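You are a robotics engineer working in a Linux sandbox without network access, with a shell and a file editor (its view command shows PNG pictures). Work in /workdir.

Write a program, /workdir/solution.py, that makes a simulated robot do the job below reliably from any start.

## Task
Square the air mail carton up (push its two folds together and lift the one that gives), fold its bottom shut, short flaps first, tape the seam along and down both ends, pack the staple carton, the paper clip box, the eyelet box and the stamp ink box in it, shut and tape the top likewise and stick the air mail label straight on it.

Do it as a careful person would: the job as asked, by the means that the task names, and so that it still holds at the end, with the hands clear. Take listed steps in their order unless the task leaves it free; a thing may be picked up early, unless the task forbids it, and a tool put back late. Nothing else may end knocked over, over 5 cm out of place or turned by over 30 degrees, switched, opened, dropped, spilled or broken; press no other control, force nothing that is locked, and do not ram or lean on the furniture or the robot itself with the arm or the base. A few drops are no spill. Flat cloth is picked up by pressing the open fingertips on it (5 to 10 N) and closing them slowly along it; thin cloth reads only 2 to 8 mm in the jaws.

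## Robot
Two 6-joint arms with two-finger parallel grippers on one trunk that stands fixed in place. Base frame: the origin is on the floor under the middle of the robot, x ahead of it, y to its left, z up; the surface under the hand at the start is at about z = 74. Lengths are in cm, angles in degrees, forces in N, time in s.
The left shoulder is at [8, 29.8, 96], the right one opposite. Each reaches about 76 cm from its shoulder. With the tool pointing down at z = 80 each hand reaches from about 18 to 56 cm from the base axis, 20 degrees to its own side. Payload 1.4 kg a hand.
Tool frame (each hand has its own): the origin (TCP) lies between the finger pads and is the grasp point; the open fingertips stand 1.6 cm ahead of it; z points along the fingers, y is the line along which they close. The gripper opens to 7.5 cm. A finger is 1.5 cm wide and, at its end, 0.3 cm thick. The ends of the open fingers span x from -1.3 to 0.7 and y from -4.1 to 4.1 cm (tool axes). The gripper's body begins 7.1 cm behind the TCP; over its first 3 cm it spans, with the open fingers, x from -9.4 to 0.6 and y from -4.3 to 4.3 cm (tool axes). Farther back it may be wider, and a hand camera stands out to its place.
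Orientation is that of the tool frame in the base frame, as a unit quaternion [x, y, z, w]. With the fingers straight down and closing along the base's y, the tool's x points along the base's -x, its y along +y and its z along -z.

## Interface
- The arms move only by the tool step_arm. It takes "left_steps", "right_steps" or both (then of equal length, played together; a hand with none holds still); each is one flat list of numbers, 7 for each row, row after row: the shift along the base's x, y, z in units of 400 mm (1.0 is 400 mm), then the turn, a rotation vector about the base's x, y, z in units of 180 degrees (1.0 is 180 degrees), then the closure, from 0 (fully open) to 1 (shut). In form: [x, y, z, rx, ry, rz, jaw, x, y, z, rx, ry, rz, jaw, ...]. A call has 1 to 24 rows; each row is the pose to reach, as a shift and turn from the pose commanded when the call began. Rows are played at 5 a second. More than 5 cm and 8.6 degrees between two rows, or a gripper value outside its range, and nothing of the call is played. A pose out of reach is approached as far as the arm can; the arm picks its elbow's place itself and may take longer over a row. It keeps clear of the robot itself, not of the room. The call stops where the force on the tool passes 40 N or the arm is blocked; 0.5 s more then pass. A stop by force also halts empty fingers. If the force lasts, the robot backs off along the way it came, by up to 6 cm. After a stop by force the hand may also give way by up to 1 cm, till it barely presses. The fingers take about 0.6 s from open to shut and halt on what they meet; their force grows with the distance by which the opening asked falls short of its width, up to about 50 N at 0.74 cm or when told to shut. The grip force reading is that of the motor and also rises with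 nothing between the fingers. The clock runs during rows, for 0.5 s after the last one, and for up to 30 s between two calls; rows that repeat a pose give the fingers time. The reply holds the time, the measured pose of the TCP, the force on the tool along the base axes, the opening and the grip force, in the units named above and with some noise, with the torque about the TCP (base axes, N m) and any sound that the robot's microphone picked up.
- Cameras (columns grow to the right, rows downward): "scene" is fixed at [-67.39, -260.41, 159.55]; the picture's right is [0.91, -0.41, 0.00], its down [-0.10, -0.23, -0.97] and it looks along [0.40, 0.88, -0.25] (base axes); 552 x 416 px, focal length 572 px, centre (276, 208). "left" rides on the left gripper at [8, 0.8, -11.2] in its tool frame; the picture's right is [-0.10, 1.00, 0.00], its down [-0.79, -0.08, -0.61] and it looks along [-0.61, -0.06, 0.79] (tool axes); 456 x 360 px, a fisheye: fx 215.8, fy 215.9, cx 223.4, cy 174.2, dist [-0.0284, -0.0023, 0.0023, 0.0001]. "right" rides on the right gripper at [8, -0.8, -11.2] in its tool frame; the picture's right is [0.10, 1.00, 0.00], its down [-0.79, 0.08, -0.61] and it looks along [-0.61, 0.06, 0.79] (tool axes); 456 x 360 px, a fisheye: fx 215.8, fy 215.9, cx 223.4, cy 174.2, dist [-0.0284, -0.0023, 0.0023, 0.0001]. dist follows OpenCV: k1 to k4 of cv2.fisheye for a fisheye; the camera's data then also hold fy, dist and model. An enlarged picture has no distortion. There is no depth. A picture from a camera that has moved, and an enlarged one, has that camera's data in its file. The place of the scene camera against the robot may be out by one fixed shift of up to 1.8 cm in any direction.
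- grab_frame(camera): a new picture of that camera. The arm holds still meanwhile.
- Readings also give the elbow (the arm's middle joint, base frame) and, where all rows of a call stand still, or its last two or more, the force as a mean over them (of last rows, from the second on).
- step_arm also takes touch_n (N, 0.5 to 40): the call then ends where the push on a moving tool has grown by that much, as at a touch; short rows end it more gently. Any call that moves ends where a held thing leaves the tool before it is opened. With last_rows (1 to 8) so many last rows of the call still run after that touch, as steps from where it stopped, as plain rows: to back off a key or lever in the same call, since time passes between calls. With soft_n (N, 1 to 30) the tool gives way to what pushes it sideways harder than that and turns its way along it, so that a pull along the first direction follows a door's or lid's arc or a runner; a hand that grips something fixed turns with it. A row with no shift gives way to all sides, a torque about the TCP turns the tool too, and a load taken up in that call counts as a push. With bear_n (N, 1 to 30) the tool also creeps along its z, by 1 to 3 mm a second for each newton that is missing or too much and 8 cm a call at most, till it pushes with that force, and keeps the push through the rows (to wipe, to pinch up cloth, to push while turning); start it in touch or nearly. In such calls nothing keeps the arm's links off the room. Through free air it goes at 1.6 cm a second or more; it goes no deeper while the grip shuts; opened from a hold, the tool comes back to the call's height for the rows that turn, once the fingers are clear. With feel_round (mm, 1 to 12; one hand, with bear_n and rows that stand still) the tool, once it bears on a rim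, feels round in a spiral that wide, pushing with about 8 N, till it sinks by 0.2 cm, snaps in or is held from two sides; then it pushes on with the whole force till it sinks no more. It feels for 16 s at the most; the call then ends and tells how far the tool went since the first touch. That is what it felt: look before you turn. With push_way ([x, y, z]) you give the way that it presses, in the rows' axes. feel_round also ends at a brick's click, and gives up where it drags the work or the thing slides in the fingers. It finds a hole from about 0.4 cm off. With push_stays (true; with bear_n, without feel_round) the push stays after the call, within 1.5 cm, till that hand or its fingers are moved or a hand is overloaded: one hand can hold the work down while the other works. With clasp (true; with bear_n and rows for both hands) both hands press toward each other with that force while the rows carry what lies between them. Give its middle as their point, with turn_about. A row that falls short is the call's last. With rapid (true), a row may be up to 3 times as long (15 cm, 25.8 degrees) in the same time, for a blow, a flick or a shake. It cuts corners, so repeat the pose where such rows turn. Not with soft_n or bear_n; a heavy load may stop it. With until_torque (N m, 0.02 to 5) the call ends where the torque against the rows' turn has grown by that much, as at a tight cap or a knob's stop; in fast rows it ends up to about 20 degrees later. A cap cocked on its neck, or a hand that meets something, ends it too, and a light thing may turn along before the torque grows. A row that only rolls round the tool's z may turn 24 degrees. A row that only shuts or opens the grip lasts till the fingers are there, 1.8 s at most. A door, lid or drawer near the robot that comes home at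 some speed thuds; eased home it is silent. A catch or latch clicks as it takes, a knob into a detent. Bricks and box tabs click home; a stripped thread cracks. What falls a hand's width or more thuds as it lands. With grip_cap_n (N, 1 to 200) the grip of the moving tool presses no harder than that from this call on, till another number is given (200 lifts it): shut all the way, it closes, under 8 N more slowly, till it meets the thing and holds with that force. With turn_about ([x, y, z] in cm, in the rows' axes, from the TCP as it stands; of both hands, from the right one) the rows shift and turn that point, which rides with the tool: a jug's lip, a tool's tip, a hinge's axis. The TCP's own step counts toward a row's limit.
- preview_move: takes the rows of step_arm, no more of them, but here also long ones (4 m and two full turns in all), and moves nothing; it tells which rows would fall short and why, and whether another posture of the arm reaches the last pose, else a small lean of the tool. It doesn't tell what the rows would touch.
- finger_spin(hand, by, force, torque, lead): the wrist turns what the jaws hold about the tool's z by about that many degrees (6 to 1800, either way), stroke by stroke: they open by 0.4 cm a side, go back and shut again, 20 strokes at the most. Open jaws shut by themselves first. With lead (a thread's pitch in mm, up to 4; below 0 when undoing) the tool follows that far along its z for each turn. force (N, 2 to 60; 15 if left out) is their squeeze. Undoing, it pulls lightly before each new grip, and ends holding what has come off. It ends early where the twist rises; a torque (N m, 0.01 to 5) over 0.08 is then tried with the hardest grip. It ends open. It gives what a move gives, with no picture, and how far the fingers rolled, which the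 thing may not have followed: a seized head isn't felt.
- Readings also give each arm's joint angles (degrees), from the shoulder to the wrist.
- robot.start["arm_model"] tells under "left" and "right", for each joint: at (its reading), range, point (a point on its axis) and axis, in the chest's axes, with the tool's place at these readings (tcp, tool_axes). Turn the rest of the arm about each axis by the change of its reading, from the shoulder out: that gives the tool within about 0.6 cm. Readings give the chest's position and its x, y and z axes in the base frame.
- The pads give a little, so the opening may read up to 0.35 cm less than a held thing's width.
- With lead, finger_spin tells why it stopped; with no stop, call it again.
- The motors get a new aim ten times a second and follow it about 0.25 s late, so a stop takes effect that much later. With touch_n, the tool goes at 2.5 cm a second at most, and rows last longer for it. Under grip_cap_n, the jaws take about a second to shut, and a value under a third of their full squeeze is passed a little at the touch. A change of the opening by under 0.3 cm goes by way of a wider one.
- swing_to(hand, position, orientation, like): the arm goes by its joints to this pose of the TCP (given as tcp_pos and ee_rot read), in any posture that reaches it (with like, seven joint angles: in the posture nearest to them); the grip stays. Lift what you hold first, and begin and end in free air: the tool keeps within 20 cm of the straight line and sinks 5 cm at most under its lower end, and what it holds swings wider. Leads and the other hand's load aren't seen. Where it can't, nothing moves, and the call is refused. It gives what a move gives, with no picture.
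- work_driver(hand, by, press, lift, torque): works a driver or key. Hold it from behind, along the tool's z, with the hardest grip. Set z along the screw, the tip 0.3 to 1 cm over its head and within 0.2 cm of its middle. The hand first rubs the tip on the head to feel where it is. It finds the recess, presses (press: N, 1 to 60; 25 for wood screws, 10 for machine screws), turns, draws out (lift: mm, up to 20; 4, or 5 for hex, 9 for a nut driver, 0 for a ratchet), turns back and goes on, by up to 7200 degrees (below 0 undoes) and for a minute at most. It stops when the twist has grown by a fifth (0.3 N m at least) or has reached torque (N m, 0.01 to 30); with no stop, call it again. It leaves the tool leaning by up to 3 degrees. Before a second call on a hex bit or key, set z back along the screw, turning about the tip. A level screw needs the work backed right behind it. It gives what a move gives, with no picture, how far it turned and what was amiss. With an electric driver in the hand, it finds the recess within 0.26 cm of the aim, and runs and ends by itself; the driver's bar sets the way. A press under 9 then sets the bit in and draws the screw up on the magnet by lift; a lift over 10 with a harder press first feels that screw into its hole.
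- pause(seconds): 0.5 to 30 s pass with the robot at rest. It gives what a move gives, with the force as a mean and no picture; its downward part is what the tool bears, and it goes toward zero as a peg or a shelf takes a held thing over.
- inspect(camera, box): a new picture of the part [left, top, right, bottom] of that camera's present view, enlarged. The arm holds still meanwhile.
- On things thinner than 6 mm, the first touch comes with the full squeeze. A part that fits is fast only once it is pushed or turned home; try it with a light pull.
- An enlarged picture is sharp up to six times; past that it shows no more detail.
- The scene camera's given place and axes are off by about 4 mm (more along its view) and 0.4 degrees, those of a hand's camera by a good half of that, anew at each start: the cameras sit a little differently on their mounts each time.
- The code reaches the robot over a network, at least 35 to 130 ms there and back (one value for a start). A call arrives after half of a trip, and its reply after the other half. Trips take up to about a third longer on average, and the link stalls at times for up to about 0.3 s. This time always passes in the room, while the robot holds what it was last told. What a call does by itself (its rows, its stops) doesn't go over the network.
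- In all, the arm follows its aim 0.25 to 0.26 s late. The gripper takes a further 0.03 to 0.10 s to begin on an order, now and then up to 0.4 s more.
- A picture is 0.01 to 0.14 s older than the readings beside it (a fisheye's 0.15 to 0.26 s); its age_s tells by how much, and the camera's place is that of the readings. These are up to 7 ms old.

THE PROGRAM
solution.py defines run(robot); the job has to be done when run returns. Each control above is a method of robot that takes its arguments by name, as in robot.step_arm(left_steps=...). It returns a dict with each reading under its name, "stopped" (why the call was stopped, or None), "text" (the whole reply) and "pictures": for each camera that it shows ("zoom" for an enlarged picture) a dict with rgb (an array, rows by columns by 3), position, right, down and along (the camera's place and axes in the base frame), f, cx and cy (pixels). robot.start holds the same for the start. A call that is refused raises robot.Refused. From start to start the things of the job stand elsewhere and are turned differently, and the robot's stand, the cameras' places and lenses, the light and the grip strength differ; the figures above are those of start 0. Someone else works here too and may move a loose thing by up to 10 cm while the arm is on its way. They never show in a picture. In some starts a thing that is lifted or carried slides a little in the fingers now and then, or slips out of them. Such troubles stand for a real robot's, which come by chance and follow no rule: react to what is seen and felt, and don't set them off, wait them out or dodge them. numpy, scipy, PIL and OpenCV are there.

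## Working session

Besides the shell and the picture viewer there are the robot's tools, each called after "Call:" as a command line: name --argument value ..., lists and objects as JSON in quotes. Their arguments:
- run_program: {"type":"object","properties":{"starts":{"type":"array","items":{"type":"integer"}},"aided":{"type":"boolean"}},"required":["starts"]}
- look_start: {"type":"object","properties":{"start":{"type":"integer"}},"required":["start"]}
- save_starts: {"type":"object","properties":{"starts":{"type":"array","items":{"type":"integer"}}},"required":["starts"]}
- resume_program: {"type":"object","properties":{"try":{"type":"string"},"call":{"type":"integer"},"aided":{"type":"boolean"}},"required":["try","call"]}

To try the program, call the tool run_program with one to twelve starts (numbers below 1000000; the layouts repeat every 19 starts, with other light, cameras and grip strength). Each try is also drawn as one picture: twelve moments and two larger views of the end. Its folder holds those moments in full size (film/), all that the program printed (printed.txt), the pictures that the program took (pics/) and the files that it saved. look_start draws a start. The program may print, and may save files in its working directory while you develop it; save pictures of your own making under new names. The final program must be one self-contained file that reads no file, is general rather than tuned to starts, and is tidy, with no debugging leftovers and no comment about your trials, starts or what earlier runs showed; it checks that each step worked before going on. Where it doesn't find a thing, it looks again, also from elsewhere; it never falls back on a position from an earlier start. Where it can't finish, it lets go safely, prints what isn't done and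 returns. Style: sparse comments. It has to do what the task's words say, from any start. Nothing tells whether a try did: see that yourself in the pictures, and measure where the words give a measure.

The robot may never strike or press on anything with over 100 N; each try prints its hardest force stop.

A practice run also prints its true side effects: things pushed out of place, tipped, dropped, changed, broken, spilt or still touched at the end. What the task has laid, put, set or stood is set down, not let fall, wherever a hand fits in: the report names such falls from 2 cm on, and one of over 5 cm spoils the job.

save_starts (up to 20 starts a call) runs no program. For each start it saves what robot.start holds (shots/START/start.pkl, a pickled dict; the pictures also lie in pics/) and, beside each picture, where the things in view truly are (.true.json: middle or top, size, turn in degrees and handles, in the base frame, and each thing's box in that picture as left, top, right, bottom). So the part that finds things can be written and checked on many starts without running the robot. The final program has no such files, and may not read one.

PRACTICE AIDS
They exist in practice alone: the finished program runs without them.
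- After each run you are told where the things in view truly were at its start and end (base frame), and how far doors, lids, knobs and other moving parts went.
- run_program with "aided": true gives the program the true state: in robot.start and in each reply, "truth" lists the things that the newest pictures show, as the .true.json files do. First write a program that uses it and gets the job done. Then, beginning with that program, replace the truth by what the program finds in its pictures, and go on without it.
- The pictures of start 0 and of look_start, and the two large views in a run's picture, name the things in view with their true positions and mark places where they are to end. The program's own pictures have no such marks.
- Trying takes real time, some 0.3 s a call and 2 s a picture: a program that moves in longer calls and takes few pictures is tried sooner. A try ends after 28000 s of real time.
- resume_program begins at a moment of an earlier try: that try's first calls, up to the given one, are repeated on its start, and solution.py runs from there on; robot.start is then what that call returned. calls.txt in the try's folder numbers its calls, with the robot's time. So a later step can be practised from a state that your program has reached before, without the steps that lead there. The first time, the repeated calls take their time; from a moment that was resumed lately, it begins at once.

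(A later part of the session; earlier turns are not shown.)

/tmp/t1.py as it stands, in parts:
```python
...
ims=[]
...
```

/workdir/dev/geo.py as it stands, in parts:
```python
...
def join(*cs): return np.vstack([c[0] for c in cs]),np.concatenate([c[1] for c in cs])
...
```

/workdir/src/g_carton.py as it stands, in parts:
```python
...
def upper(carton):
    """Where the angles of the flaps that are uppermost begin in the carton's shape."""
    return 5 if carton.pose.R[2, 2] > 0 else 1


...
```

View /workdir/pics/m.png

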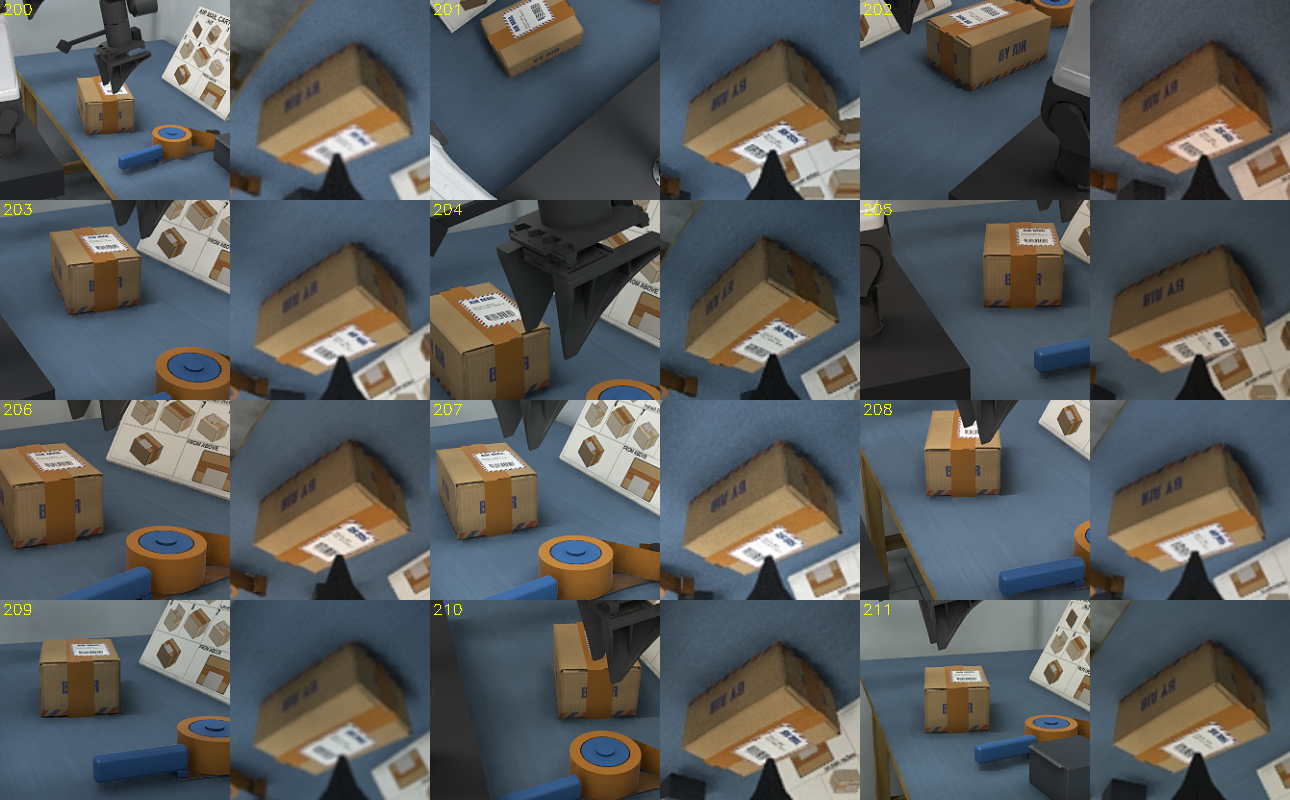

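```bash
cd /workdir; cat > dev/slips.py <<'E'
"""slips.py RUNPREFIX..: calls after each pick-up (S step, P pause, g picture)"""
import sys,glob
for pre in sys.argv[1:]:
  for d in sorted(glob.glob('/workdir/runs/%s_*'%pre)):
    L=[l.split() for l in open(d+'/calls.txt')]; t=[0]+[float(l[1]) for l in L]; k=[l[3][0].upper() if l[3][0]!='g' else 'g' for l in L]
    dur=[b-a for a,b in zip(t,t[1:])]
    out=[]; n=0
    for i in range(3,len(L)-1):
        if k[i]=='P' and dur[i]<1.16 and ''.join(k[i-3:i])=='SSS' and k[i+1]=='S':
            n+=1
            j=i+1
            while j<len(L) and k[j]!='g': j+=1
            seq=' '.join('%s%.1f'%(k[m],dur[m]) for m in range(i+1,j))
            if 'P' in ''.join(k[i+1:min(j,i+5)]): out.append('   call %d (%.0f s): %s'%(i+1,t[i+1],seq))
    print(d.split('/')[-1],'pick-ups',n); print('\n'.join(out)) if out else 0
E
python3 dev/slips.py 062 064
```

```text
062_start188 pick-ups 13
   call 175 (298 s): S2.0 S3.0 P1.3 S5.4 S5.0 P1.2 S1.1 P1.5 S1.7 S5.5 S5.2 S0.8 S1.2 S5.2 P1.3 S1.0
   call 219 (378 s): S2.0 S5.7 S5.4 P1.3 S1.0 P1.6
   call 429 (778 s): S2.0 S4.4 S4.2 P1.6
062_start189 pick-ups 11
   call 179 (309 s): S2.0 S5.7 S5.4 P1.6
   call 378 (702 s): S2.0 S4.5 S4.2 P1.6
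062_start190 pick-ups 11
   call 33 (50 s): S2.2 P1.2 S0.8 S1.3 S0.8 S1.0 P1.3 S1.0
   call 168 (278 s): S2.0 S5.7 S5.4 P1.6
   call 391 (706 s): S1.9 S4.4 S4.2 P1.5
062_start191 pick-ups 10
   call 372 (686 s): S1.9 S4.6 S4.2 P1.5
062_start192 pick-ups 9
   call 367 (692 s): S2.2 S5.7 S5.4 P1.6
062_start193 pick-ups 11
   call 184 (320 s): S2.0 S5.6 S5.4 P1.5
   call 380 (696 s): S2.0 S4.3 S4.1 P1.6
062_start194 pick-ups 7
   call 337 (653 s): S2.1 S4.4 S4.3 P1.6
062_start195 pick-ups 10
   call 153 (260 s): S1.9 S5.6 S5.4 P1.6
   call 354 (653 s): S2.0 S4.3 S4.2 P1.6
062_start196 pick-ups 11
   call 160 (268 s): S2.0 S5.2 S4.8 P1.5
   call 358 (657 s): S1.9 S4.4 S4.2 P1.5
062_start197 pick-ups 11
   call 154 (257 s): S1.9 S5.6 S5.5 P1.5
   call 377 (678 s): S2.0 S4.4 S4.1 P1.6
062_start198 pick-ups 10
   call 133 (237 s): S2.0 S5.6 S5.3 P1.6
   call 350 (650 s): S1.9 S4.5 S4.2 P1.5
062_start199 pick-ups 12
   call 191 (316 s): S2.0 S5.8 S5.4 P1.6
   call 398 (724 s): S2.0 S4.5 S4.2 P1.6
064_start200 pick-ups 10
   call 167 (287 s): S2.0 S5.6 S5.3 P1.6
   call 365 (678 s): S2.0 S4.5 S4.2 P1.6
064_start201 pick-ups 10
   call 353 (659 s): S2.0 S4.7 S4.2 P1.5
064_start202 pick-ups 11
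   call 159 (273 s): S1.9 S5.4 S5.2 P1.5
   call 355 (648 s): S2.0 S4.4 S4.1 P1.6
064_start203 pick-ups 12
   call 149 (260 s): S2.0 S5.6 S5.4 P1.6
   call 364 (662 s): S2.0 S4.5 S4.2 P1.6
   call 403 (729 s): S2.0 S4.5 S4.2 P1.6
   call 519 (943 s): S2.2 P1.3 S0.8 S1.2 S0.8 S1.1 P1.3 S1.0
064_start204 pick-ups 8
   call 343 (636 s): S2.0 S4.5 S4.1 P1.6
064_start205 pick-ups 10
   call 410 (736 s): S2.1 S4.6 S4.3 P1.6
064_start206 pick-ups 11
   call 170 (289 s): S1.9 S5.6 S5.4 P1.5
   call 375 (682 s): S1.9 S4.5 S4.2 P1.6
064_start207 pick-ups 11
   call 175 (293 s): S2.0 S5.6 S5.4 P1.6
   call 372 (674 s): S2.0 S4.4 S4.2 P1.6
064_start208 pick-ups 10
   call 173 (302 s): S2.0 S5.7 S5.4 P1.6
   call 372 (692 s): S2.0 S4.5 S4.2 P1.6
064_start209 pick-ups 11
   call 171 (271 s): S2.3 P1.2 S0.8 S1.2 S0.7 S1.1 P1.2 S1.0
   call 199 (312 s): S1.9 S5.6 S5.3 P1.6
   call 436 (736 s): S1.9 S4.4 S4.2 P1.5
064_start210 pick-ups 12
   call 219 (425 s): S2.1 P1.3 S0.8 S1.2 S0.8 S4.9 P1.3 S1.0 P1.2 S1.0
   call 287 (525 s): S1.4 S3.3 P1.3 S4.8
   call 428 (750 s): S2.0 S4.6 S4.2 P1.6
064_start211 pick-ups 10
   call 385 (697 s): S2.2 S5.6 S5.4 P1.6
```

```bash
cd /workdir; cat > dev/pc.py <<'E'
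"""pc.py cols scale RUN:first:last ...: a run's pictures between two calls"""
import sys,cv2,numpy as np,glob
cols,k=int(sys.argv[1]),float(sys.argv[2]); ims=[]
for a in sys.argv[3:]:
    run,lo,hi=a.split(':'); d=glob.glob('/workdir/runs/'+run)[0]
    g=[int(l.split()[0]) for l in open(d+'/calls.txt') if 'grab' in l]
    fs=sorted(glob.glob(d+'/pics/*.png'))[3:]
    for c,f in zip(g,fs):
        if int(lo)<=c<=int(hi):
            im=cv2.resize(cv2.imread(f),None,fx=k,fy=k,interpolation=cv2.INTER_AREA); cv2.putText(im,'%s c%d %s'%(d[-3:],c,f.split('_')[-1][0]),(2,12),0,.45,(0,255,255),1); ims.append(im)
    ims+=[ims[0]*0]*(-len(ims)%cols)
cv2.imwrite('/workdir/pics/m.png',np.vstack([np.hstack(ims[i:i+cols]) for i in range(0,len(ims),cols)]))
E
python3 dev/pc.py 6 0.47 062_start190:28:55 064_start203:355:420 064_start203:514:543 064_start209:165:200 064_start210:212:245 064_start210:280:310
```

```text
(no output)
```

View /workdir/pics/m.png

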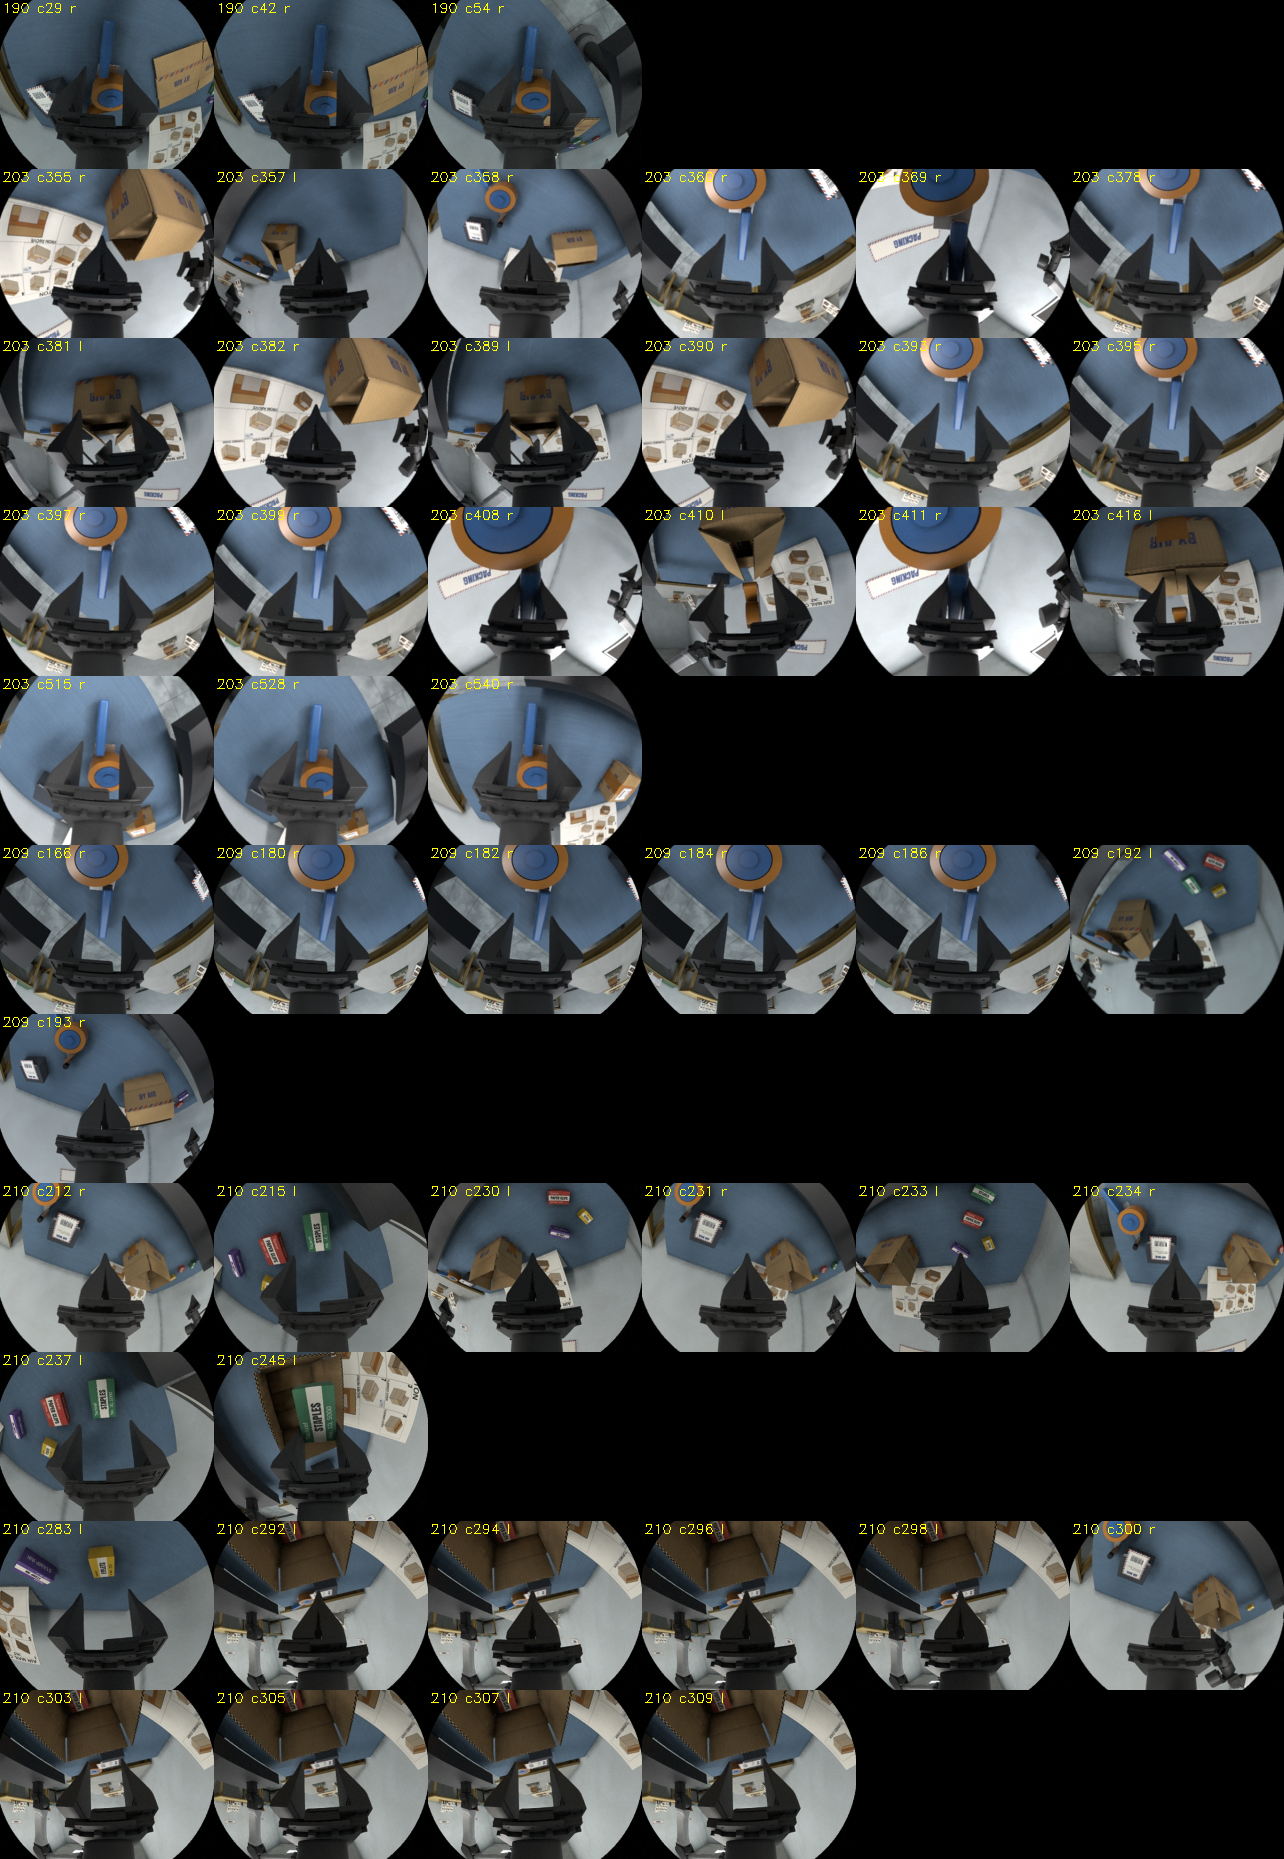

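```bash
cd /workdir
cat dry.sh; cat dev/dry.py; cat dev/fake.py | head -120
```

```text
#!/bin/bash
cd /workdir; export OMP_NUM_THREADS=1 OPENBLAS_NUM_THREADS=1
python3 dev/dry.py $1 $(seq 0 9) > /tmp/a.txt 2>&1 & python3 dev/dry.py $1 $(seq 10 18) > /tmp/b.txt 2>&1; wait; cat /tmp/a.txt /tmp/b.txt
"""Geometry dry run: perfect arms, vision stubbed. Prints the tightest spots of each step.  dry.py last layouts..."""
import os,sys
os.makedirs('/tmp/dry_start%d'%os.getpid(),exist_ok=True); os.chdir('/tmp/dry_start%d'%os.getpid())
exec(open('/workdir/dev/sv.py').read()); exec(compile(open('/workdir/src/z_dev.py').read(),'z_dev','exec'))
from scipy.spatial.transform import Rotation as Ro
class Fake:
    class Refused(Exception): pass
    def __init__(s,start): s.start=start; s.s=dict(start,text='',stopped=None); s.n=0; s.t=0
    def step_arm(s,**k):
        for h in HANDS:
            if h+'_steps' in k:
                r=np.array(k[h+'_steps']).reshape(-1,7); n=len(r); assert n<=24
                s.s[h+'_gripper_width']=7.5*(1-r[-1,6]) or HELD[h]
        s.t+=n/5+.6; s.n+=1
        return dict(s.s)
    def pause(s,seconds): s.t+=seconds; s.n+=1; return dict(s.s)
HELD={'left':4.0,'right':2.0}
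worst={}
SNAPS.clear()
def dry_move(self,left=None,right=None,**k):
    who=caller().split(':')[0] if not os.environ.get('LINES') else caller()
    trav='travel' in (sys._getframe(1).f_code.co_name,sys._getframe(2).f_code.co_name)
    start=dict(self.want); why=_move(self,left,right,**k); b=BENCH[0]
    paths={h:[w[0] if isinstance(w,tuple) else w for w in (p if isinstance(p,list) else [p])] for h,p in zip(HANDS,(left,right)) if p is not None}
    if trav: paths={h:p[-1:] for h,p in paths.items()}
    obs={**b.room.fixed,**{n:t.boxes() for n,t in b.things.items() if n!='carton'},'robot':FIXTURES}
    def note(what,v,lim):
        if v<lim: worst[who,what]=min(worst.get((who,what),99),v)
    for i in range(max(map(len,paths.values()))):
        now={h:paths[h][min(i,len(paths[h])-1)] if h in paths else self.want[h] for h in HANDS}
        balls={h:b.room.balls(h,now[h]) for h in HANDS}
        note('arms',apart(*balls.values()),1.5)
        for h in paths:
            if 'carton' in b.things and not who.startswith('put_in'): note(h[0]+'-armcarton',clear_of(balls[h][6:26],b.things['carton'].boxes()),.8)
            note(h[0]+'-margin',margin(h,now[h]),float(os.environ.get('M',10)))
            for n,o in obs.items():
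                if who.split(':')[0] in ('take_up','let_go','put_in','drag_box','set_down','open_flat','slide_flat') and (n=='table' or n in b.things and np.linalg.norm(b.things[n].pose@((-21,3,0) if n=='gun' else (0,0,0))-now[h].p)<6 or who.startswith('drag') and n in BOXES): continue
                note(h[0]+'-'+n.split()[0],clear_of(balls[h][6:],np.array(o)),1.5)
    return why
Arms.move=dry_move
Arms.pose=lambda s,h: s.want[h] if hasattr(s,'want') else s.flaws[h].true(s.read(h))
Bench.see,Bench.seek=_see,_seek
class FakeFit:
    trust = 1
    sure=True; share=1.0
def locate(thing,spread,views,*a):
    f=FakeFit(); f.thing=thing
    n=sum(len(v.outline(thing.colours,thing.boxes())[0]) for v in views)
    g=sys._getframe(1)
    while g.f_code.co_name in ('see','seek','hover','<genexpr>'): g=g.f_back
    if n<(60 if len(thing.colours)==12 else 25): worst[g.f_code.co_name,'sees']=min(worst.get((g.f_code.co_name,'sees'),999),n)
    return f
def view(s,h,held=NOTHING):
    r=s.arms.robot; r.t+=.1; r.n+=1; r.pics=getattr(r,'pics',0)+1
    v=copy.copy([w for w in V if w.hand==h][0]); tool=s.arms.want[h]; v.pose=tool@s.mounts[h]
    v.balls=np.vstack([placed(tool,hand_balls(h,round(s.arms.opening[h],1))[6:]+(0,0,0,.6)),np.vstack([arm_balls(OTHER[h],s.arms.want[OTHER[h]],s.arms.opening[OTHER[h]]),held])+(0,0,0,1)])
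    return v
Eyes.view=view
holds=lambda bench,hand,width: True
sits_well=lambda *a: True
probed=lambda *a: [0]
def check_flaps(bench,pair):
    bench.look_from(LOOKOUTS[0]); return flaps(bench,pair)
_n=[0]
def in_carton(*a):
    _n[0]+=1; return _n[0]%2==0
seat_in_hand=lambda b: BACKWARD
def taped(b):
    b.look_from(LOOKOUTS[0]); return True
class Fit:
    sure=True; share=1.; count=1
    def __init__(s,t,*a): s.thing=t[0]
_tp=taping_place
def taping_place(b):
    p=_tp(b); INFO.append('tape'+fmt((*p.p[:2],heading(p.R[:,0])),0)); return p
_lp=label_plan
def label_plan(b):
    r=_lp(b); g,_,lid=r; INFO.append('label skew %.0f pitch %.0f hd %.0f'%(np.degrees(np.arcsin(g.R[1,2])),np.degrees(np.arcsin(abs(g.R[0,1]))),heading(lid.R[:,0]))); return r
INFO=[]
if os.path.exists('/workdir/dev/dry_patch.py'): exec(open('/workdir/dev/dry_patch.py').read())
for k in map(int,sys.argv[2:]):
    A,E,V,d,F=load2(k); bot=Fake(d['start']); b=BENCH[0]=Bench(bot); worst.clear(); INFO.clear(); t0=time.process_time()
    for n,(p,s) in F.items(): b.things[n]=(FLAT_CARTON if n=='carton' else KINDS[n]).at(p)
    b.map_table(V[:8]); b.arms.want=dict(HOME); msg=''
    try:
        for words,step in STEPS[1:int(sys.argv[1])+1]: step(b)
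    except Failed as e: msg='FAILED %s: %s @%s'%(words,e,[f.name for f in traceback.extract_tb(e.__traceback__)][2:])
    print(k,'spot %.0f %.0f flat %.0f %.0f'%(*b.spot[:2],*b.flat_spot[:2]),'park',fmt((b.gun_park@ROLL)[:2],0),round(heading(b.gun_park.R[:,0])),'t=%.0f n=%d pics=%d cpu=%.0f'%(bot.t,bot.n,bot.pics,time.process_time()-t0),*INFO,msg)
    by={}
    if os.environ.get('FROM'): [worst.pop(k) for k in list(worst) if k[0].split(':')[0] in ('open_flat','slide_flat','fold_short','fold_long') and 'arm' in k[1] or k[0] in ('let_go','take_label','dab')]
    for (who,what),v in worst.items(): by.setdefault(who,[]).append('%s %.1f'%(what,v))
    if by: print('    '+'; '.join(w+': '+', '.join(v) for w,v in by.items()),flush=True)
"""Dry run of solution.py against a perfect-tracking fake robot (catches coding errors)."""
import sys,os,pickle,json,runpy,numpy as np
from scipy.spatial.transform import Rotation as Ro
sys.path.insert(0,'/workdir')
from tools_truth import things
S=int(sys.argv[1]); d='/tmp/fake_start%d'%S; os.makedirs(d,exist_ok=True); os.chdir(d); open('log.txt','w')
class R:
    class Refused(Exception): pass
    def __init__(s):
        s.start=pickle.load(open('/workdir/shots/%d/start.pkl'%(S%19),'rb')); s.truth=list(things(S%19).values())
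        for t in s.truth:
            if t['name'].endswith('left wall'): t['now']=90
        s.start['truth']=s.truth; s.s=dict(s.start); s.s['text']=''; s.s['stopped']=None
    def step_arm(s,**k):
        n=0
        for h in('left','right'):
            if h+'_steps' in k:
                r=np.array(k[h+'_steps']).reshape(-1,7); n=len(r); assert n<=24
                s.s[h+'_tcp_pos']=list(np.array(s.s[h+'_tcp_pos'])+40*r[-1,:3]); s.s[h+'_ee_rot']=list((Ro.from_rotvec(r[-1,3:6]*np.pi)*Ro.from_quat(s.s[h+'_ee_rot'])).as_quat())
                s.s[h+'_gripper_width']=max(7.5*(1-r[-1,6]),2.2)
        s.s['time_s']+=n/5+.6
        return dict(s.s)
    def pause(s,seconds): s.s['time_s']+=seconds; return dict(s.s)
    def grab_frame(s,camera): return dict(s.s)
    def inspect(s,camera,box): return dict(s.s,pictures={'zoom':s.start['pictures']['scene']})
runpy.run_path('/workdir/solution.py')['run'](R())
print(open('log.txt').read()[-int(sys.argv[2]):] if len(sys.argv)>2 else 'ok')
```

```bash
cd /workdir; cat src/e_bench.py
```

```text
# ---------------------------------------------------------------- keeping track of the things

SURVEY = ((28, 36, 102, 0, 80), (38, 34, 107, 0, 60), (31, 20, 104, -52, 68), (37, 33, 90, -1, 50, 48, 12),
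          (41, 16, 89, -3, 86, -7, 105), (40, 14, 90, 16, 35, 12, 81), (36, 18, 87, -23, 101, 19, -103),
          (34, 15, 98, -5, 26, 41, -96))
LOOKOUTS = ((29, 32, 101, -27, 72), (28, 36, 102, 0, 80), (38, 34, 107, 0, 60), (27, 22, 105, -45, 62))
LYING = np.column_stack([Y, Z, X])
ON_TABLE = (3, 3, 0, 0, 0, 10)
GUN_HEIGHT, LABEL_HEIGHT = TABLE + 2.9, TABLE + 7.5


def mottle(views, points):
    """How much the colour changes along a row of points."""
    total = 0.0
    for view in views:
        red, _, blue = view.read(view.rgb, view.pixels(points)[None])[0].T
        total += np.abs(np.diff((red - blue)[view.shows(points)])).sum()
    return total


class Bench:
    """The arms, the eyes and what is known of the table."""

    def __init__(self, robot):
        self.arms = Arms(robot)
        self.room, self.eyes = Room(self.arms), Eyes(self.arms)
        self.things, self.carried, self.grips = self.room.things, {}, {}
        self.near = self.left_end = self.right_end = self.spot = self.flat_spot = self.gun_home = self.gun_park = None

    def views(self, hands=HANDS, hiding=HANDS):
        held = np.vstack([NOTHING] + [placed(self.arms.pose(h), self.room.held[h]) for h in hiding])
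        return [self.eyes.view(h, held) for h in hands]

    def look_from(self, place, hands=HANDS):
        hands = [h for h in hands if not len(self.room.held[h])]
        self.room.travel(**{h: stance(h, *place) for h in hands}, opening=0, hold=1)
        return self.views(hands)

    def survey(self):
        """Finds the things and, from how they look out of many postures, the arms' flaws."""
        wanted = {"gun": (GUN.at(Pose((50, -20, GUN_HEIGHT))), range(-180, 180, 12)),
                  "label": (LABEL.at(Pose((55, -25, LABEL_HEIGHT))), range(-80, 81, 10)),
                  "poster": (POSTER.at(Pose((60, 0, TABLE))), range(-30, 31, 10)),
                  **{name: (small_box(name).at(Pose((45, 20, TABLE))), range(0, 180, 20)) for name in BOXES}}
        for places, enough in ((SURVEY, 1), (LOOKOUTS[::-1] + SURVEY[3:], 0.93), (SURVEY, 0.85)):
            views = [view for place in places for view in self.look_from(place)]
            carton = find(FLAT_CARTON.at(Pose((42, 14, TABLE + 7.38), LYING)), ON_TABLE, views[:6], 40, range(-90, 90, 10),
                          step=2.5, doubt=np.diag(np.tile((0.6, 0.6, 0.6, 2, 2, 2), 6) ** 2)).thing
            carton = self.eyes.calibrate([carton], [ON_TABLE], views, (40, 30, 20, 14, 9, 6)).thing
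            views = [self.eyes.righted(view) for view in views]
            bottom, top = (mottle(views, carton.pose @ lattice(np.linspace(-23, 9, 80), (-6.2,), (z,))) for z in (-4.3, 4.3))
            if top > bottom:
                carton = carton.at(carton.pose.turned(Z, 180, carton.pose @ (-7, 0, 0)))
            found = {"carton": carton}
            for name, (thing, yaws) in wanted.items():
                found[name] = find(thing, ON_TABLE, views[:8], 55, yaws).thing
            fit = self.eyes.calibrate(list(found.values()), [ON_TABLE] * len(found), views, (12, 9, 6, 4, 3))
            if fit.trust >= enough:
                self.things.update(zip(found, fit.things))
                return self.map_table([self.eyes.righted(view) for view in views[:8]])
        raise Failed("not all things were found")

    def map_table(self, views):
        xs, ys = np.arange(8.0, 50), np.arange(-85.0, 86)
        rows = [lattice((x,), ys, (TABLE,)) for x in xs]
        seen = np.array([np.max([v.shows(row) * v.read(v.masks["table"], v.pixels(row)[None])[0] for v in views], axis=0)
                         for row in rows])
        first = np.argmax(seen[:, np.abs(ys) < 55].mean(axis=1) > 0.45)
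        ends = ys[seen[first + 3:first + 15].mean(axis=0) > 0.5]
        self.near, self.right_end, self.left_end = xs[first], ends[0], ends[-1]
        self.room.fixed = {"table": [box((self.near + 37, 0, TABLE - 2), (76, 180, 4))],
                           "walls": [box((self.near + 76, 0, 100), (2, 180, 80)),
                                     box((50, self.left_end + 1, 100), (120, 2, 80))],
                           "feeder": FEEDER.at(self.things["label"].pose).boxes(),
                           "stand": POSTER_STAND.at(self.things["poster"].pose).boxes()}
        self.room.halfway["left"] = HOME["left"].shifted(max(self.near - 20, 0) * X)
        foot = self.things["poster"].pose @ lattice((0,), np.linspace(-21, 21, 43), (0,))
        far = foot[np.abs(foot[:, 1]) < 13, 0].min(initial=99)
        self.spot = vec(min(max(42, self.near + 13), far - 14.5), 2, TABLE)

    def see(self, name, views, spread=ON_TABLE, radius=13, yaws=range(-45, 46, 15)):
        """Whether the views show the thing where it should be or round about; notes its place."""
        fit = locate(self.things[name], spread, views, radius, yaws)
        if fit.sure:
            self.things[name] = fit.thing
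        return fit.sure

    def seek(self, name, spread=ON_TABLE, others=()):
        """Looks for the thing, as it should be or in one of these other states, from one lookout after the other."""
        views, states = [], [self.things[name], *others]
        for place, enough in zip(LOOKOUTS, (1, 0.97, 0.92, 0.85)):
            views += self.look_from(place)
            for reach in [(13, range(-45, 46, 15)), (55, range(-180, 180, 15))][:1 + (place != LOOKOUTS[0])]:
                fit = max((locate(state, spread, views, *reach) for state in states), key=lambda fit: fit.share)
                if fit.trust >= enough:
                    self.things[name] = fit.thing
                    return views
        raise Failed(f"the {name} is not to be seen")

    def hover(self, name, plan, opening, spread=ON_TABLE):
        """Takes the hands to the poses that plan() gives for the thing; says whether it is still where it was."""
        before, goals = self.things[name], plan()
        self.room.travel(**goals, opening=opening, hold=1)
        views = self.views(HANDS if name == "carton" else goals)
        if not (self.see(name, views, spread) and before.pose.near(self.things[name].pose, 1.5, 5)):
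            self.seek(name, spread)
        if not before.pose.near(self.things[name].pose, 2.5, 8):
            return False
        goals = plan()
        if not all(goal.near(self.arms.want[h], 2.5, 10) for h, goal in goals.items()):
            self.room.travel(**goals, opening=opening)
        return True

    def follow(self, name, plan, opening, spread=ON_TABLE):
        """Hovers over the thing, wherever it has been moved to."""
        if not any(self.hover(name, plan, opening, spread) for _ in range(4)):
            raise Failed(f"the {name} does not stay where it is seen")

    def both(self, path, **options):
        return self.arms.move(**{h: path(h) for h in HANDS}, **options)
```

```bash
cd /workdir; cat dev/sv.py | head -80; ls dev/dry_patch.py; cat src/g_carton.py
```

```text
import sys,glob,pickle,time
for f in sorted(glob.glob('/workdir/src/[a-y]*.py')): exec(compile(open(f).read(),f,'exec'))
np.set_printoptions(precision=2,suppress=True,linewidth=220)
def true_things(T):
    out={}
    t=T['inside']; y=t['yaw']
    R=np.column_stack([flat(y+180),Z,flat(y+90)])
    out['carton']=CARTON.at(Pose(vec(*t['top'][:2],74.38+7)+4.5*flat(y+90),R),[T['left wall']['now']]+[0]*8)
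    t=T['blue tape gun']; R=rot(Z,t['yaw']); out['gun']=GUN.at(Pose(vec(*t['centre'])+R@vec(14.25,-5.3,0),R))
    t=T['air mail label']; out['label']=LABEL.at(Pose(t['centre'],rot(Z,t['yaw']+90)))
    for n in BOXES:
        if n in T: t=T[n]; out[n]=small_box(n).at(Pose((*t['centre'][:2],74),rot(Z,t['yaw'])))
    return out
class Bot:
    def __init__(s,start): s.start=start
def load(k):
    d=pickle.load(open(glob.glob('/workdir/runs/04[34]_start%d/survey.pkl'%(k+19))[0],'rb'))
    A=Arms(Bot(d['start'])); E=Eyes(A); views=[]
    for v in d['views']:
        pic=dict(v['pic']); pic['rgb']=cv2.imdecode(pic['rgb'],1); h=v['hand']
        w=View(pic,E.casts[h]); w.hand,w.tool,w.others,w.fingers=h,w.pose@E.mounts[h].inv(),v['others'],v['fingers']
        views.append(E.righted(w))
    return A,E,views,d
def draw(v,things,reach=4,k=2):
    im=cv2.resize(v.rgb.astype(np.uint8)[:,:,::-1],None,fx=k,fy=k,interpolation=cv2.INTER_CUBIC)
    for t in things:
        w,l,P,o=v.outline(t.colours,t.boxes(),4)
        if not len(w): continue
        e=v.edges(t.colours[w],P,o,reach)
        for p,x in zip(v.pixels(P),e): cv2.circle(im,tuple(int(a) for a in ((p+.5)*k-.5)*16),16,(0,255,0) if abs(x)<1.2 else (255,0,255) if np.isnan(x) else (0,0,255) if x>99 else (0,255,255),-1,cv2.LINE_AA,4)
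    return im
def sheet(ims,cols,name='/workdir/pics/m.png'):
    ims=list(ims); ims+=[ims[0]*0]*(-len(ims)%cols)
    cv2.imwrite(name,np.vstack([np.hstack(ims[i:i+cols]) for i in range(0,len(ims),cols)]))
def load2(k):
    A,E,V,d=load(k); th,fl=pickle.load(open('/workdir/dev/sv/sv%d.pkl'%k,'rb')); A.flaws={h:Flaws(h,fl[h]) for h in HANDS}
    return A,E,[E.righted(v) for v in V],d,{n:(Pose(p,R),s) for n,p,R,s in th}
PAL={"table":(120,80,40),"card":(90,150,200),"orange":(0,120,255),"yellow":(0,255,255),"green":(0,200,0),"purple":(200,0,150),"red":(0,0,255),"blue":(255,0,0),"white":(255,255,255),"black":(30,30,30)}
def classes(v):
    im=np.full(v.rgb.shape,128,np.uint8)
    for n,c in PAL.items(): im[v.masks[n]>0]=c
    return im
def crop(im,v,p,r=60,k=1):
    u=(v.pixels(np.array(p,float))*k).astype(int); im=np.pad(im,((2000,2000),(2000,2000),(0,0))) if False else cv2.copyMakeBorder(im,r*k,r*k,r*k,r*k,0)
    u=np.clip(u,0,np.array(im.shape[1::-1])-2*r*k); return im[u[1]:u[1]+2*r*k,u[0]:u[0]+2*r*k]
def _unpack(o):
    if isinstance(o,tuple) and o and isinstance(o[0],str):
        if o[0]=="__pose__": return Pose(o[1],o[2])
        if o[0]=="__flaws__": return Flaws(o[1],o[2])
        if o[0]=="__thing__": return (FLAT_CARTON if o[3]=="carton" and o[2][0]<20 else {"carton":CARTON,"gun":GUN,"label":LABEL,"poster":POSTER,**{n:small_box(n) for n in BOXES}}[o[3]]).at(_unpack(o[1]),o[2])
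    if isinstance(o,dict): return {k:_unpack(v) for k,v in o.items()}
    if isinstance(o,(list,tuple)): return type(o)(_unpack(v) for v in o)
    return o
def wfiles(run,pat='*'): return sorted(glob.glob('/workdir/runs/%s/w_%s.pkl'%(run,pat)))
def wload(f):
    d=_unpack(pickle.load(open(f,'rb'))); v=View(dict(d['lens'],rgb=cv2.imdecode(d['lens']['rgb'],1)),d['cast'],d['balls']); v.pose=d['pose']; v.hand=d['hand']; v.d=d; v.name=f.split('/')[-1][2:-4]; v.run=f.split('/')[-2]
    return v
def show(v,k=1,txt=None):
    im=cv2.resize(v.rgb[:,:,::-1],None,fx=k,fy=k,interpolation=cv2.INTER_CUBIC); cv2.putText(im,txt or v.run[4:]+' '+v.name,(2,12),0,.42,(0,255,255),1); return im


# ---------------------------------------------------------------- squaring and turning the carton

LOOSE = (3, 3, 0, 0, 0, 10, 15, *[5] * 8)
FLAT_RIM = np.vstack([beads((x, -17.8, 0.5), (x, 17.8, 0.5), 0.1, 9) for x in (-12.2, 12.2)])
FOLD_GAP = 19.4
TILTED = {h: rot(X, -40 * SIDE[h]) @ down() for h in HANDS}


def beside_fold(hand, middle, y, z):
    return middle @ tip(vec(0, SIDE[hand] * y, z), TILTED[hand])


def clasping(hand, middle, yaw, pitch, out=0.0):
    """The open fingertips on the carton's end wall."""
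    return Pose(middle + SIDE[hand] * (10.9 + out) * flat(yaw + 90), facing(hand, yaw, pitch, 52, -90)) @ Pose((-0.7, 0, -1.6))


def clasp_pitch(point):
    return np.interp(point[0], (32, 42), (42, 26))


def work_room(bench, hand):
    """The hand, as balls, wherever it goes low and far out while it opens and turns the carton."""
    starts = (bench.flat_spot + (0, 6, 9.9), bench.spot + (0, 0, 9.9), bench.spot + (-3, 0, 9.9))
    clasps = [(point, clasp_pitch(point)) for point in starts] + [(bench.spot + (2.5, 0, 7.6), clasp_pitch(starts[2]) + 90)]
    return np.vstack([arm_balls(hand, beside_fold(hand, Pose(bench.flat_spot), FOLD_GAP, 0))[14:]]
                     + [arm_balls(hand, clasping(hand, point, 0, pitch, 1.5), OPEN)[14:] for point, pitch in clasps])


def flat_middle(bench):
    """The middle of the flat carton on the table, with x toward its top flaps."""
    pose = bench.things["carton"].pose
    return Pose((*(pose @ (-7, -7, 0))[:2], TABLE), rot(Z, heading(pose.R[:, 2])))


def slide_flat(bench, goal):
    """One stroke with two fingertips on the flat carton, toward the goal and square to the robot."""
    def plan():
        start = flat_middle(bench)
        angle = np.clip(-heading(start.R[:, 0]), -42, 42)
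        way = [Pose(start.p + min(2 * t, 1) * (goal - start.p), rot(Z, angle * t) @ start.R) for t in np.linspace(0, 1, 7)]
        for k in range(1, 7):
            while clear_of(placed(way[k], FLAT_RIM), bench.things["poster"].boxes()) < min(k / 3, 1.2):
                way[k] = way[k].shifted(-0.5 * X)
        paths = {}
        for h in HANDS:
            points = [pose @ (start.R.T @ flat(90 - angle / 2) * 10.5 * SIDE[h] + 0.7 * Z) for pose in way]
            points = [points[0] + 6 * Z] + points
            leans = [facing(h, 0, pitch, 15, roll) for pitch, roll in ((75, 0), (62, 0), (88, 0), (100, 0), (90, 60))]
            R = bench.room.easiest(h, leans, lambda R: [tip(p, R) for p in points], but=("carton", "table"), opening=0)[0]
            paths[h] = [tip(p, R) for p in points]
        return paths, way[-1] @ start.inv()

    def dragging(path):
        return [(b, 2.5 * (b.p - a.p) / max(a.gap(b)[0], 0.15) - 4.5 * Z) for a, b in zip(path[1:], path[2:])]

    if not bench.hover("carton", lambda: {h: path[0] for h, path in plan()[0].items()}, 0):
        return
    paths, change = plan()
    if not bench.both(lambda h: [paths[h][1], (paths[h][1], -4.5 * Z)], speed=7, hold=1):
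        bench.both(lambda h: dragging(paths[h]), speed=7, hold=1)
        bench.things["carton"] = bench.things["carton"].at(change @ bench.things["carton"].pose)
    bench.both(lambda h: [bench.arms.want[h], bench.arms.want[h].shifted(7 * Z)], speed=12)
    if not bench.see("carton", bench.views()):
        bench.seek("carton")


def open_flat(bench):
    """Pushes the two folds together and lifts the right one up and over, far enough for the creases to give."""
    arms, jaws = bench.arms, {"left": 0, "right": 0.5}
    if not bench.hover("carton", lambda: {h: beside_fold(h, flat_middle(bench), FOLD_GAP, 8) for h in HANDS}, jaws):
        return
    middle = flat_middle(bench)

    def beside(h, y, z):
        return beside_fold(h, middle, y, z)

    def way(*force):
        return middle.R @ vec(0, *force)

    def here(h):
        return middle @ Pose((middle.inv() @ arms.pose(h).p) * (0, 1, 1) - 0.2 * X, TILTED[h])

    bench.both(lambda h: beside(h, FOLD_GAP, 2), speed=12)
    bench.both(lambda h: (beside(h, FOLD_GAP, 0.2), -2 * Z), speed=2.5, hold=1)
    low = {h: arms.tip(h)[2] - TABLE for h in HANDS}
    if max(low.values()) > 1.6:
        bench.both(lambda h: beside(h, FOLD_GAP, 9), speed=8)
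        bench.flat_spot = bench.flat_spot + (-2, 0.5, 0)
        return
    bench.both(lambda h: (beside(h, 17.0, low[h]), way(-1.5 * SIDE[h], -0.5)), speed=2, hold=1)
    bench.both(lambda h: (here(h), way(-7 * SIDE[h], -3)), speed=2, hold=1)
    arms.move(left=(here("left"), way(-9, -7)), right=(here("right"), way(10, -1)), speed=4, hold=1)
    left, right = here("left"), here("right")
    fold = vec(*(left @ TIP)[:2], TABLE + 0.4)
    span = np.linalg.norm(arms.tip("left") - arms.tip("right"))

    def corner(angle):
        return fold + way(-LENGTH - 14.2 * np.cos(np.radians(angle)), 14.2 * np.sin(np.radians(angle)))

    def push(angle, force, off, toward=None):
        return Pose(corner(angle) + off, right.R), force * unit(fold - corner(angle) if toward is None else toward)

    def given():
        return span - np.linalg.norm(arms.tip("left") - arms.tip("right")) > 1.3

    off = right.p - corner(2)
    arms.move(left=(left, way(-10, -7)), right=[push(a, f, off) for a, f in ((8, 13), (16, 15), (26, 15), (36, 14))],
              speed=4, hold=1)
    for force in (19, 23, 27):
        if not given():
            arms.move(left=(left, way(-0.7 * force, -9)), right=push(36, force, off), speed=4, hold=2)
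    if not given() or arms.tip("right")[2] < TABLE + 3:
        bench.both(lambda h: [here(h), beside(h, FOLD_GAP, 2), beside(h, FOLD_GAP, 9)], speed=8)
        return
    off = -1.2 * right.R[:, 2]
    arms.move(left=(left, way(-6, -6)), right=push(45, 10, off), speed=4, opening={"right": 2.0}, hold=1)
    arms.move(left=(left, way(-5, -5)), right=[push(a, 7, off) for a in (55, 65, 75, 85)] + [push(90, 11, off, way(0.45, -1))],
              speed=7)
    arms.go("left", [left.shifted(way(4, 1.5)), tip(fold + way(13, 10), rot(X, -25) @ down(0, 15))])
    arms.go("right", [push(a, 10, off, way(0.35, -1)) for a in np.linspace(95, 135, 6)], speed=6, hold=1)
    arms.wait(4)
    arms.go("right", [push(a, 0, off) for a in np.linspace(130, 75, 6)], speed=8)
    arms.shift("right", -4 * right.R[:, 2])
    bench.things["carton"] = CARTON.at(Pose(fold + way(-10.9, 7), middle.R @ LYING), [70] + [0] * 8)


def square_up(bench):
    for _ in range(4):
        for _ in range(7):
            middle = flat_middle(bench)
            if np.linalg.norm(middle.p - bench.flat_spot) < 1.3 and abs(heading(middle.R[:, 0])) < 4:
                break
            slide_flat(bench, bench.flat_spot)
        before = bench.things["carton"]
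        open_flat(bench)
        bench.seek("carton", LOOSE, others=[before])
        if bench.things["carton"].shape[0] > 45:
            return
    raise Failed("the carton did not open")


def middle_of(carton):
    return carton.pose @ (WIDTH / 2 * (flat(180 - carton.shape[0]) - Y))


def upper(carton):
    """Where the angles of the flaps that are uppermost begin in the carton's shape."""
    return 5 if carton.pose.R[2, 2] > 0 else 1


def rim_of(carton):
    """The middle of the standing carton's upper rim, with x along the seam toward the left hand."""
    return Pose(middle_of(carton) + 5.05 * Z, rot(Z, wrap(heading(carton.pose.R[:, 0]) - 110, 180) + 110))


def turn_over(bench, grasp, lift, height):
    """Clasps the carton by its ends, this far from its middle, and tips it a quarter turn away from the robot."""
    arms, goal = bench.arms, vec(*bench.spot[:2], TABLE + height)

    def yaw():
        return wrap(heading(bench.things["carton"].pose.R[:, 0]) - 90, 180)

    def clasp(h, t, out=0.0, up=0.0, force=0.0):
        start, top = middle_of(bench.things["carton"]), TABLE + lift
        z = np.interp(t, (0, 0.12, 0.35, 0.7, 0.9, 1), (start[2], start[2] + 2.5, top, top, min(top, goal[2] + 5), goal[2]))
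        done = np.interp(t, (0.05, 0.6), (0, 1))
        left_over = yaw() * (1 - done)
        point = vec(*(start + done * (goal - start))[:2], z + up) + rot(Z, left_over) @ rot(Y, 90 * t) @ grasp
        return clasping(h, point, left_over, clasp_pitch(start + grasp) + 90 * t, out), -force * SIDE[h] * flat(left_over + 90)

    def off(h):
        pose = arms.want[h]
        eased = pose.turned(Y, -0.25 * joints(h, pose)[0][3])
        return [pose, pose.shifted((0, 1.5 * SIDE[h], 0.6)), eased.shifted((0, 3.5 * SIDE[h], 4))]

    for _ in range(3):
        out = 3.5 + 0.12 * abs(90 - bench.things["carton"].shape[0])
        bench.follow("carton", lambda: {h: clasp(h, 0, out, 3)[0] for h in HANDS}, OPEN, LOOSE)
        before = bench.things["carton"]
        after = before.at(Pose(goal, rot(Y, 90) @ rot(Z, -yaw()) @ before.pose.R), [90, *before.shape[1:]])
        if not bench.both(lambda h: [clasp(h, 0, 1.5), clasp(h, 0, force=6)], speed=4, hold=1):
            bench.both(lambda h: [clasp(h, t, up=0.6 * t, force=6) for t in np.linspace(0.1, 1, 10)], speed=8, spin=25, hold=1)
            bench.both(lambda h: clasp(h, 1, up=-0.6, force=6), speed=3, hold=1)
        bench.things["carton"] = after
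        bench.both(off, speed=6)
        bench.seek("carton", LOOSE, others=[before])
        if bench.things["carton"].pose.R[:, 2] @ after.pose.R[:, 2] > 0.7:
            return
    raise Failed("the carton could not be turned over")


def stand_on_top(bench):
    turn_over(bench, vec(0, 0, 2.5), 15.5, 12.15)


def stand_on_bottom(bench):
    herd(bench)
    turn_over(bench, vec(-2.5, 0, 0), 15.5, 7.38)
    turn_over(bench, vec(-3, 0, 2.5), 11, 5.3)


def herding(hand, rim, out=0.0, force=0.0, twist=0.0, up=0.0):
    """The open left fingertips on one end wall of the standing carton, the shut right ones on the other."""
    yaw, outward = heading(rim.R[:, 0]), SIDE[hand] * rim.R[:, 0]
    point = rim.p + (up - 2.3) * Z + (11.1 + out) * outward
    if hand == "right":
        return tip(point, facing(hand, yaw - 90, np.interp(yaw, (100, 140), (62, 50 - 2 * up)), 14)), -force * outward
    lean = np.interp(yaw, (70, 90, 105, 143), (34, 42, 42, 32))
    return Pose(point + (0.2 - 0.04 * (lean - 32)) * outward, leaning(yaw + twist, lean)) @ Pose((0.5, 0, -1.6)), -force * outward


def herd(bench, goal=None, slack=1.0):
    """Slides and turns the standing carton between the hands till it is at the goal, or square before the robot."""
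    arms, jaws, goal = bench.arms, {"left": OPEN, "right": 0}, goal or Pose(bench.spot, rot(Z, 90))

    def rim():
        return rim_of(bench.things["carton"])

    def beside(h):
        return herding(h, rim(), 3.5, up=4)[0]

    end = Pose((*goal.p[:2], rim().p[2]), goal.R)
    for widening in (0, 0.25, 0.5, 0.75, 1, 1):
        if rim().near(end, 1.5 * (slack + widening), 3.5 * (slack + widening)):
            return
        if not bench.hover("carton", lambda: {h: beside(h) for h in HANDS}, jaws, LOOSE):
            continue
        start, twist = rim(), 0.0
        if not (bench.both(lambda h: herding(h, start, 2), speed=12)
                or bench.both(lambda h: [herding(h, start), herding(h, start, 0, 7)], speed=4, hold=1)):
            bench.both(lambda h: [herding(h, start.toward(end, t), 0, 7) for t in np.linspace(0, 1, 7)], speed=6, spin=20, hold=1)
            for _ in range(2):
                twist += np.clip(wrap(heading(end.R[:, 1]) - heading(arms.pose("left").R[:, 1]), 180), -8, 8)
                bench.both(lambda h: herding(h, end, 0, 7, twist), spin=15, hold=1)
            bench.things["carton"] = bench.things["carton"].at(end @ start.inv() @ bench.things["carton"].pose)
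        bench.both(lambda h: [herding(h, rim()), herding(h, rim(), 2), beside(h)], speed=8, hold=1)
        if not (bench.see("carton", bench.views(), LOOSE) and rim().near(end, 1.5, 3.5)):
            bench.seek("carton", LOOSE)
    raise Failed("the carton could not be brought into place")ls: cannot access 'dev/dry_patch.py': No such file or directory
```

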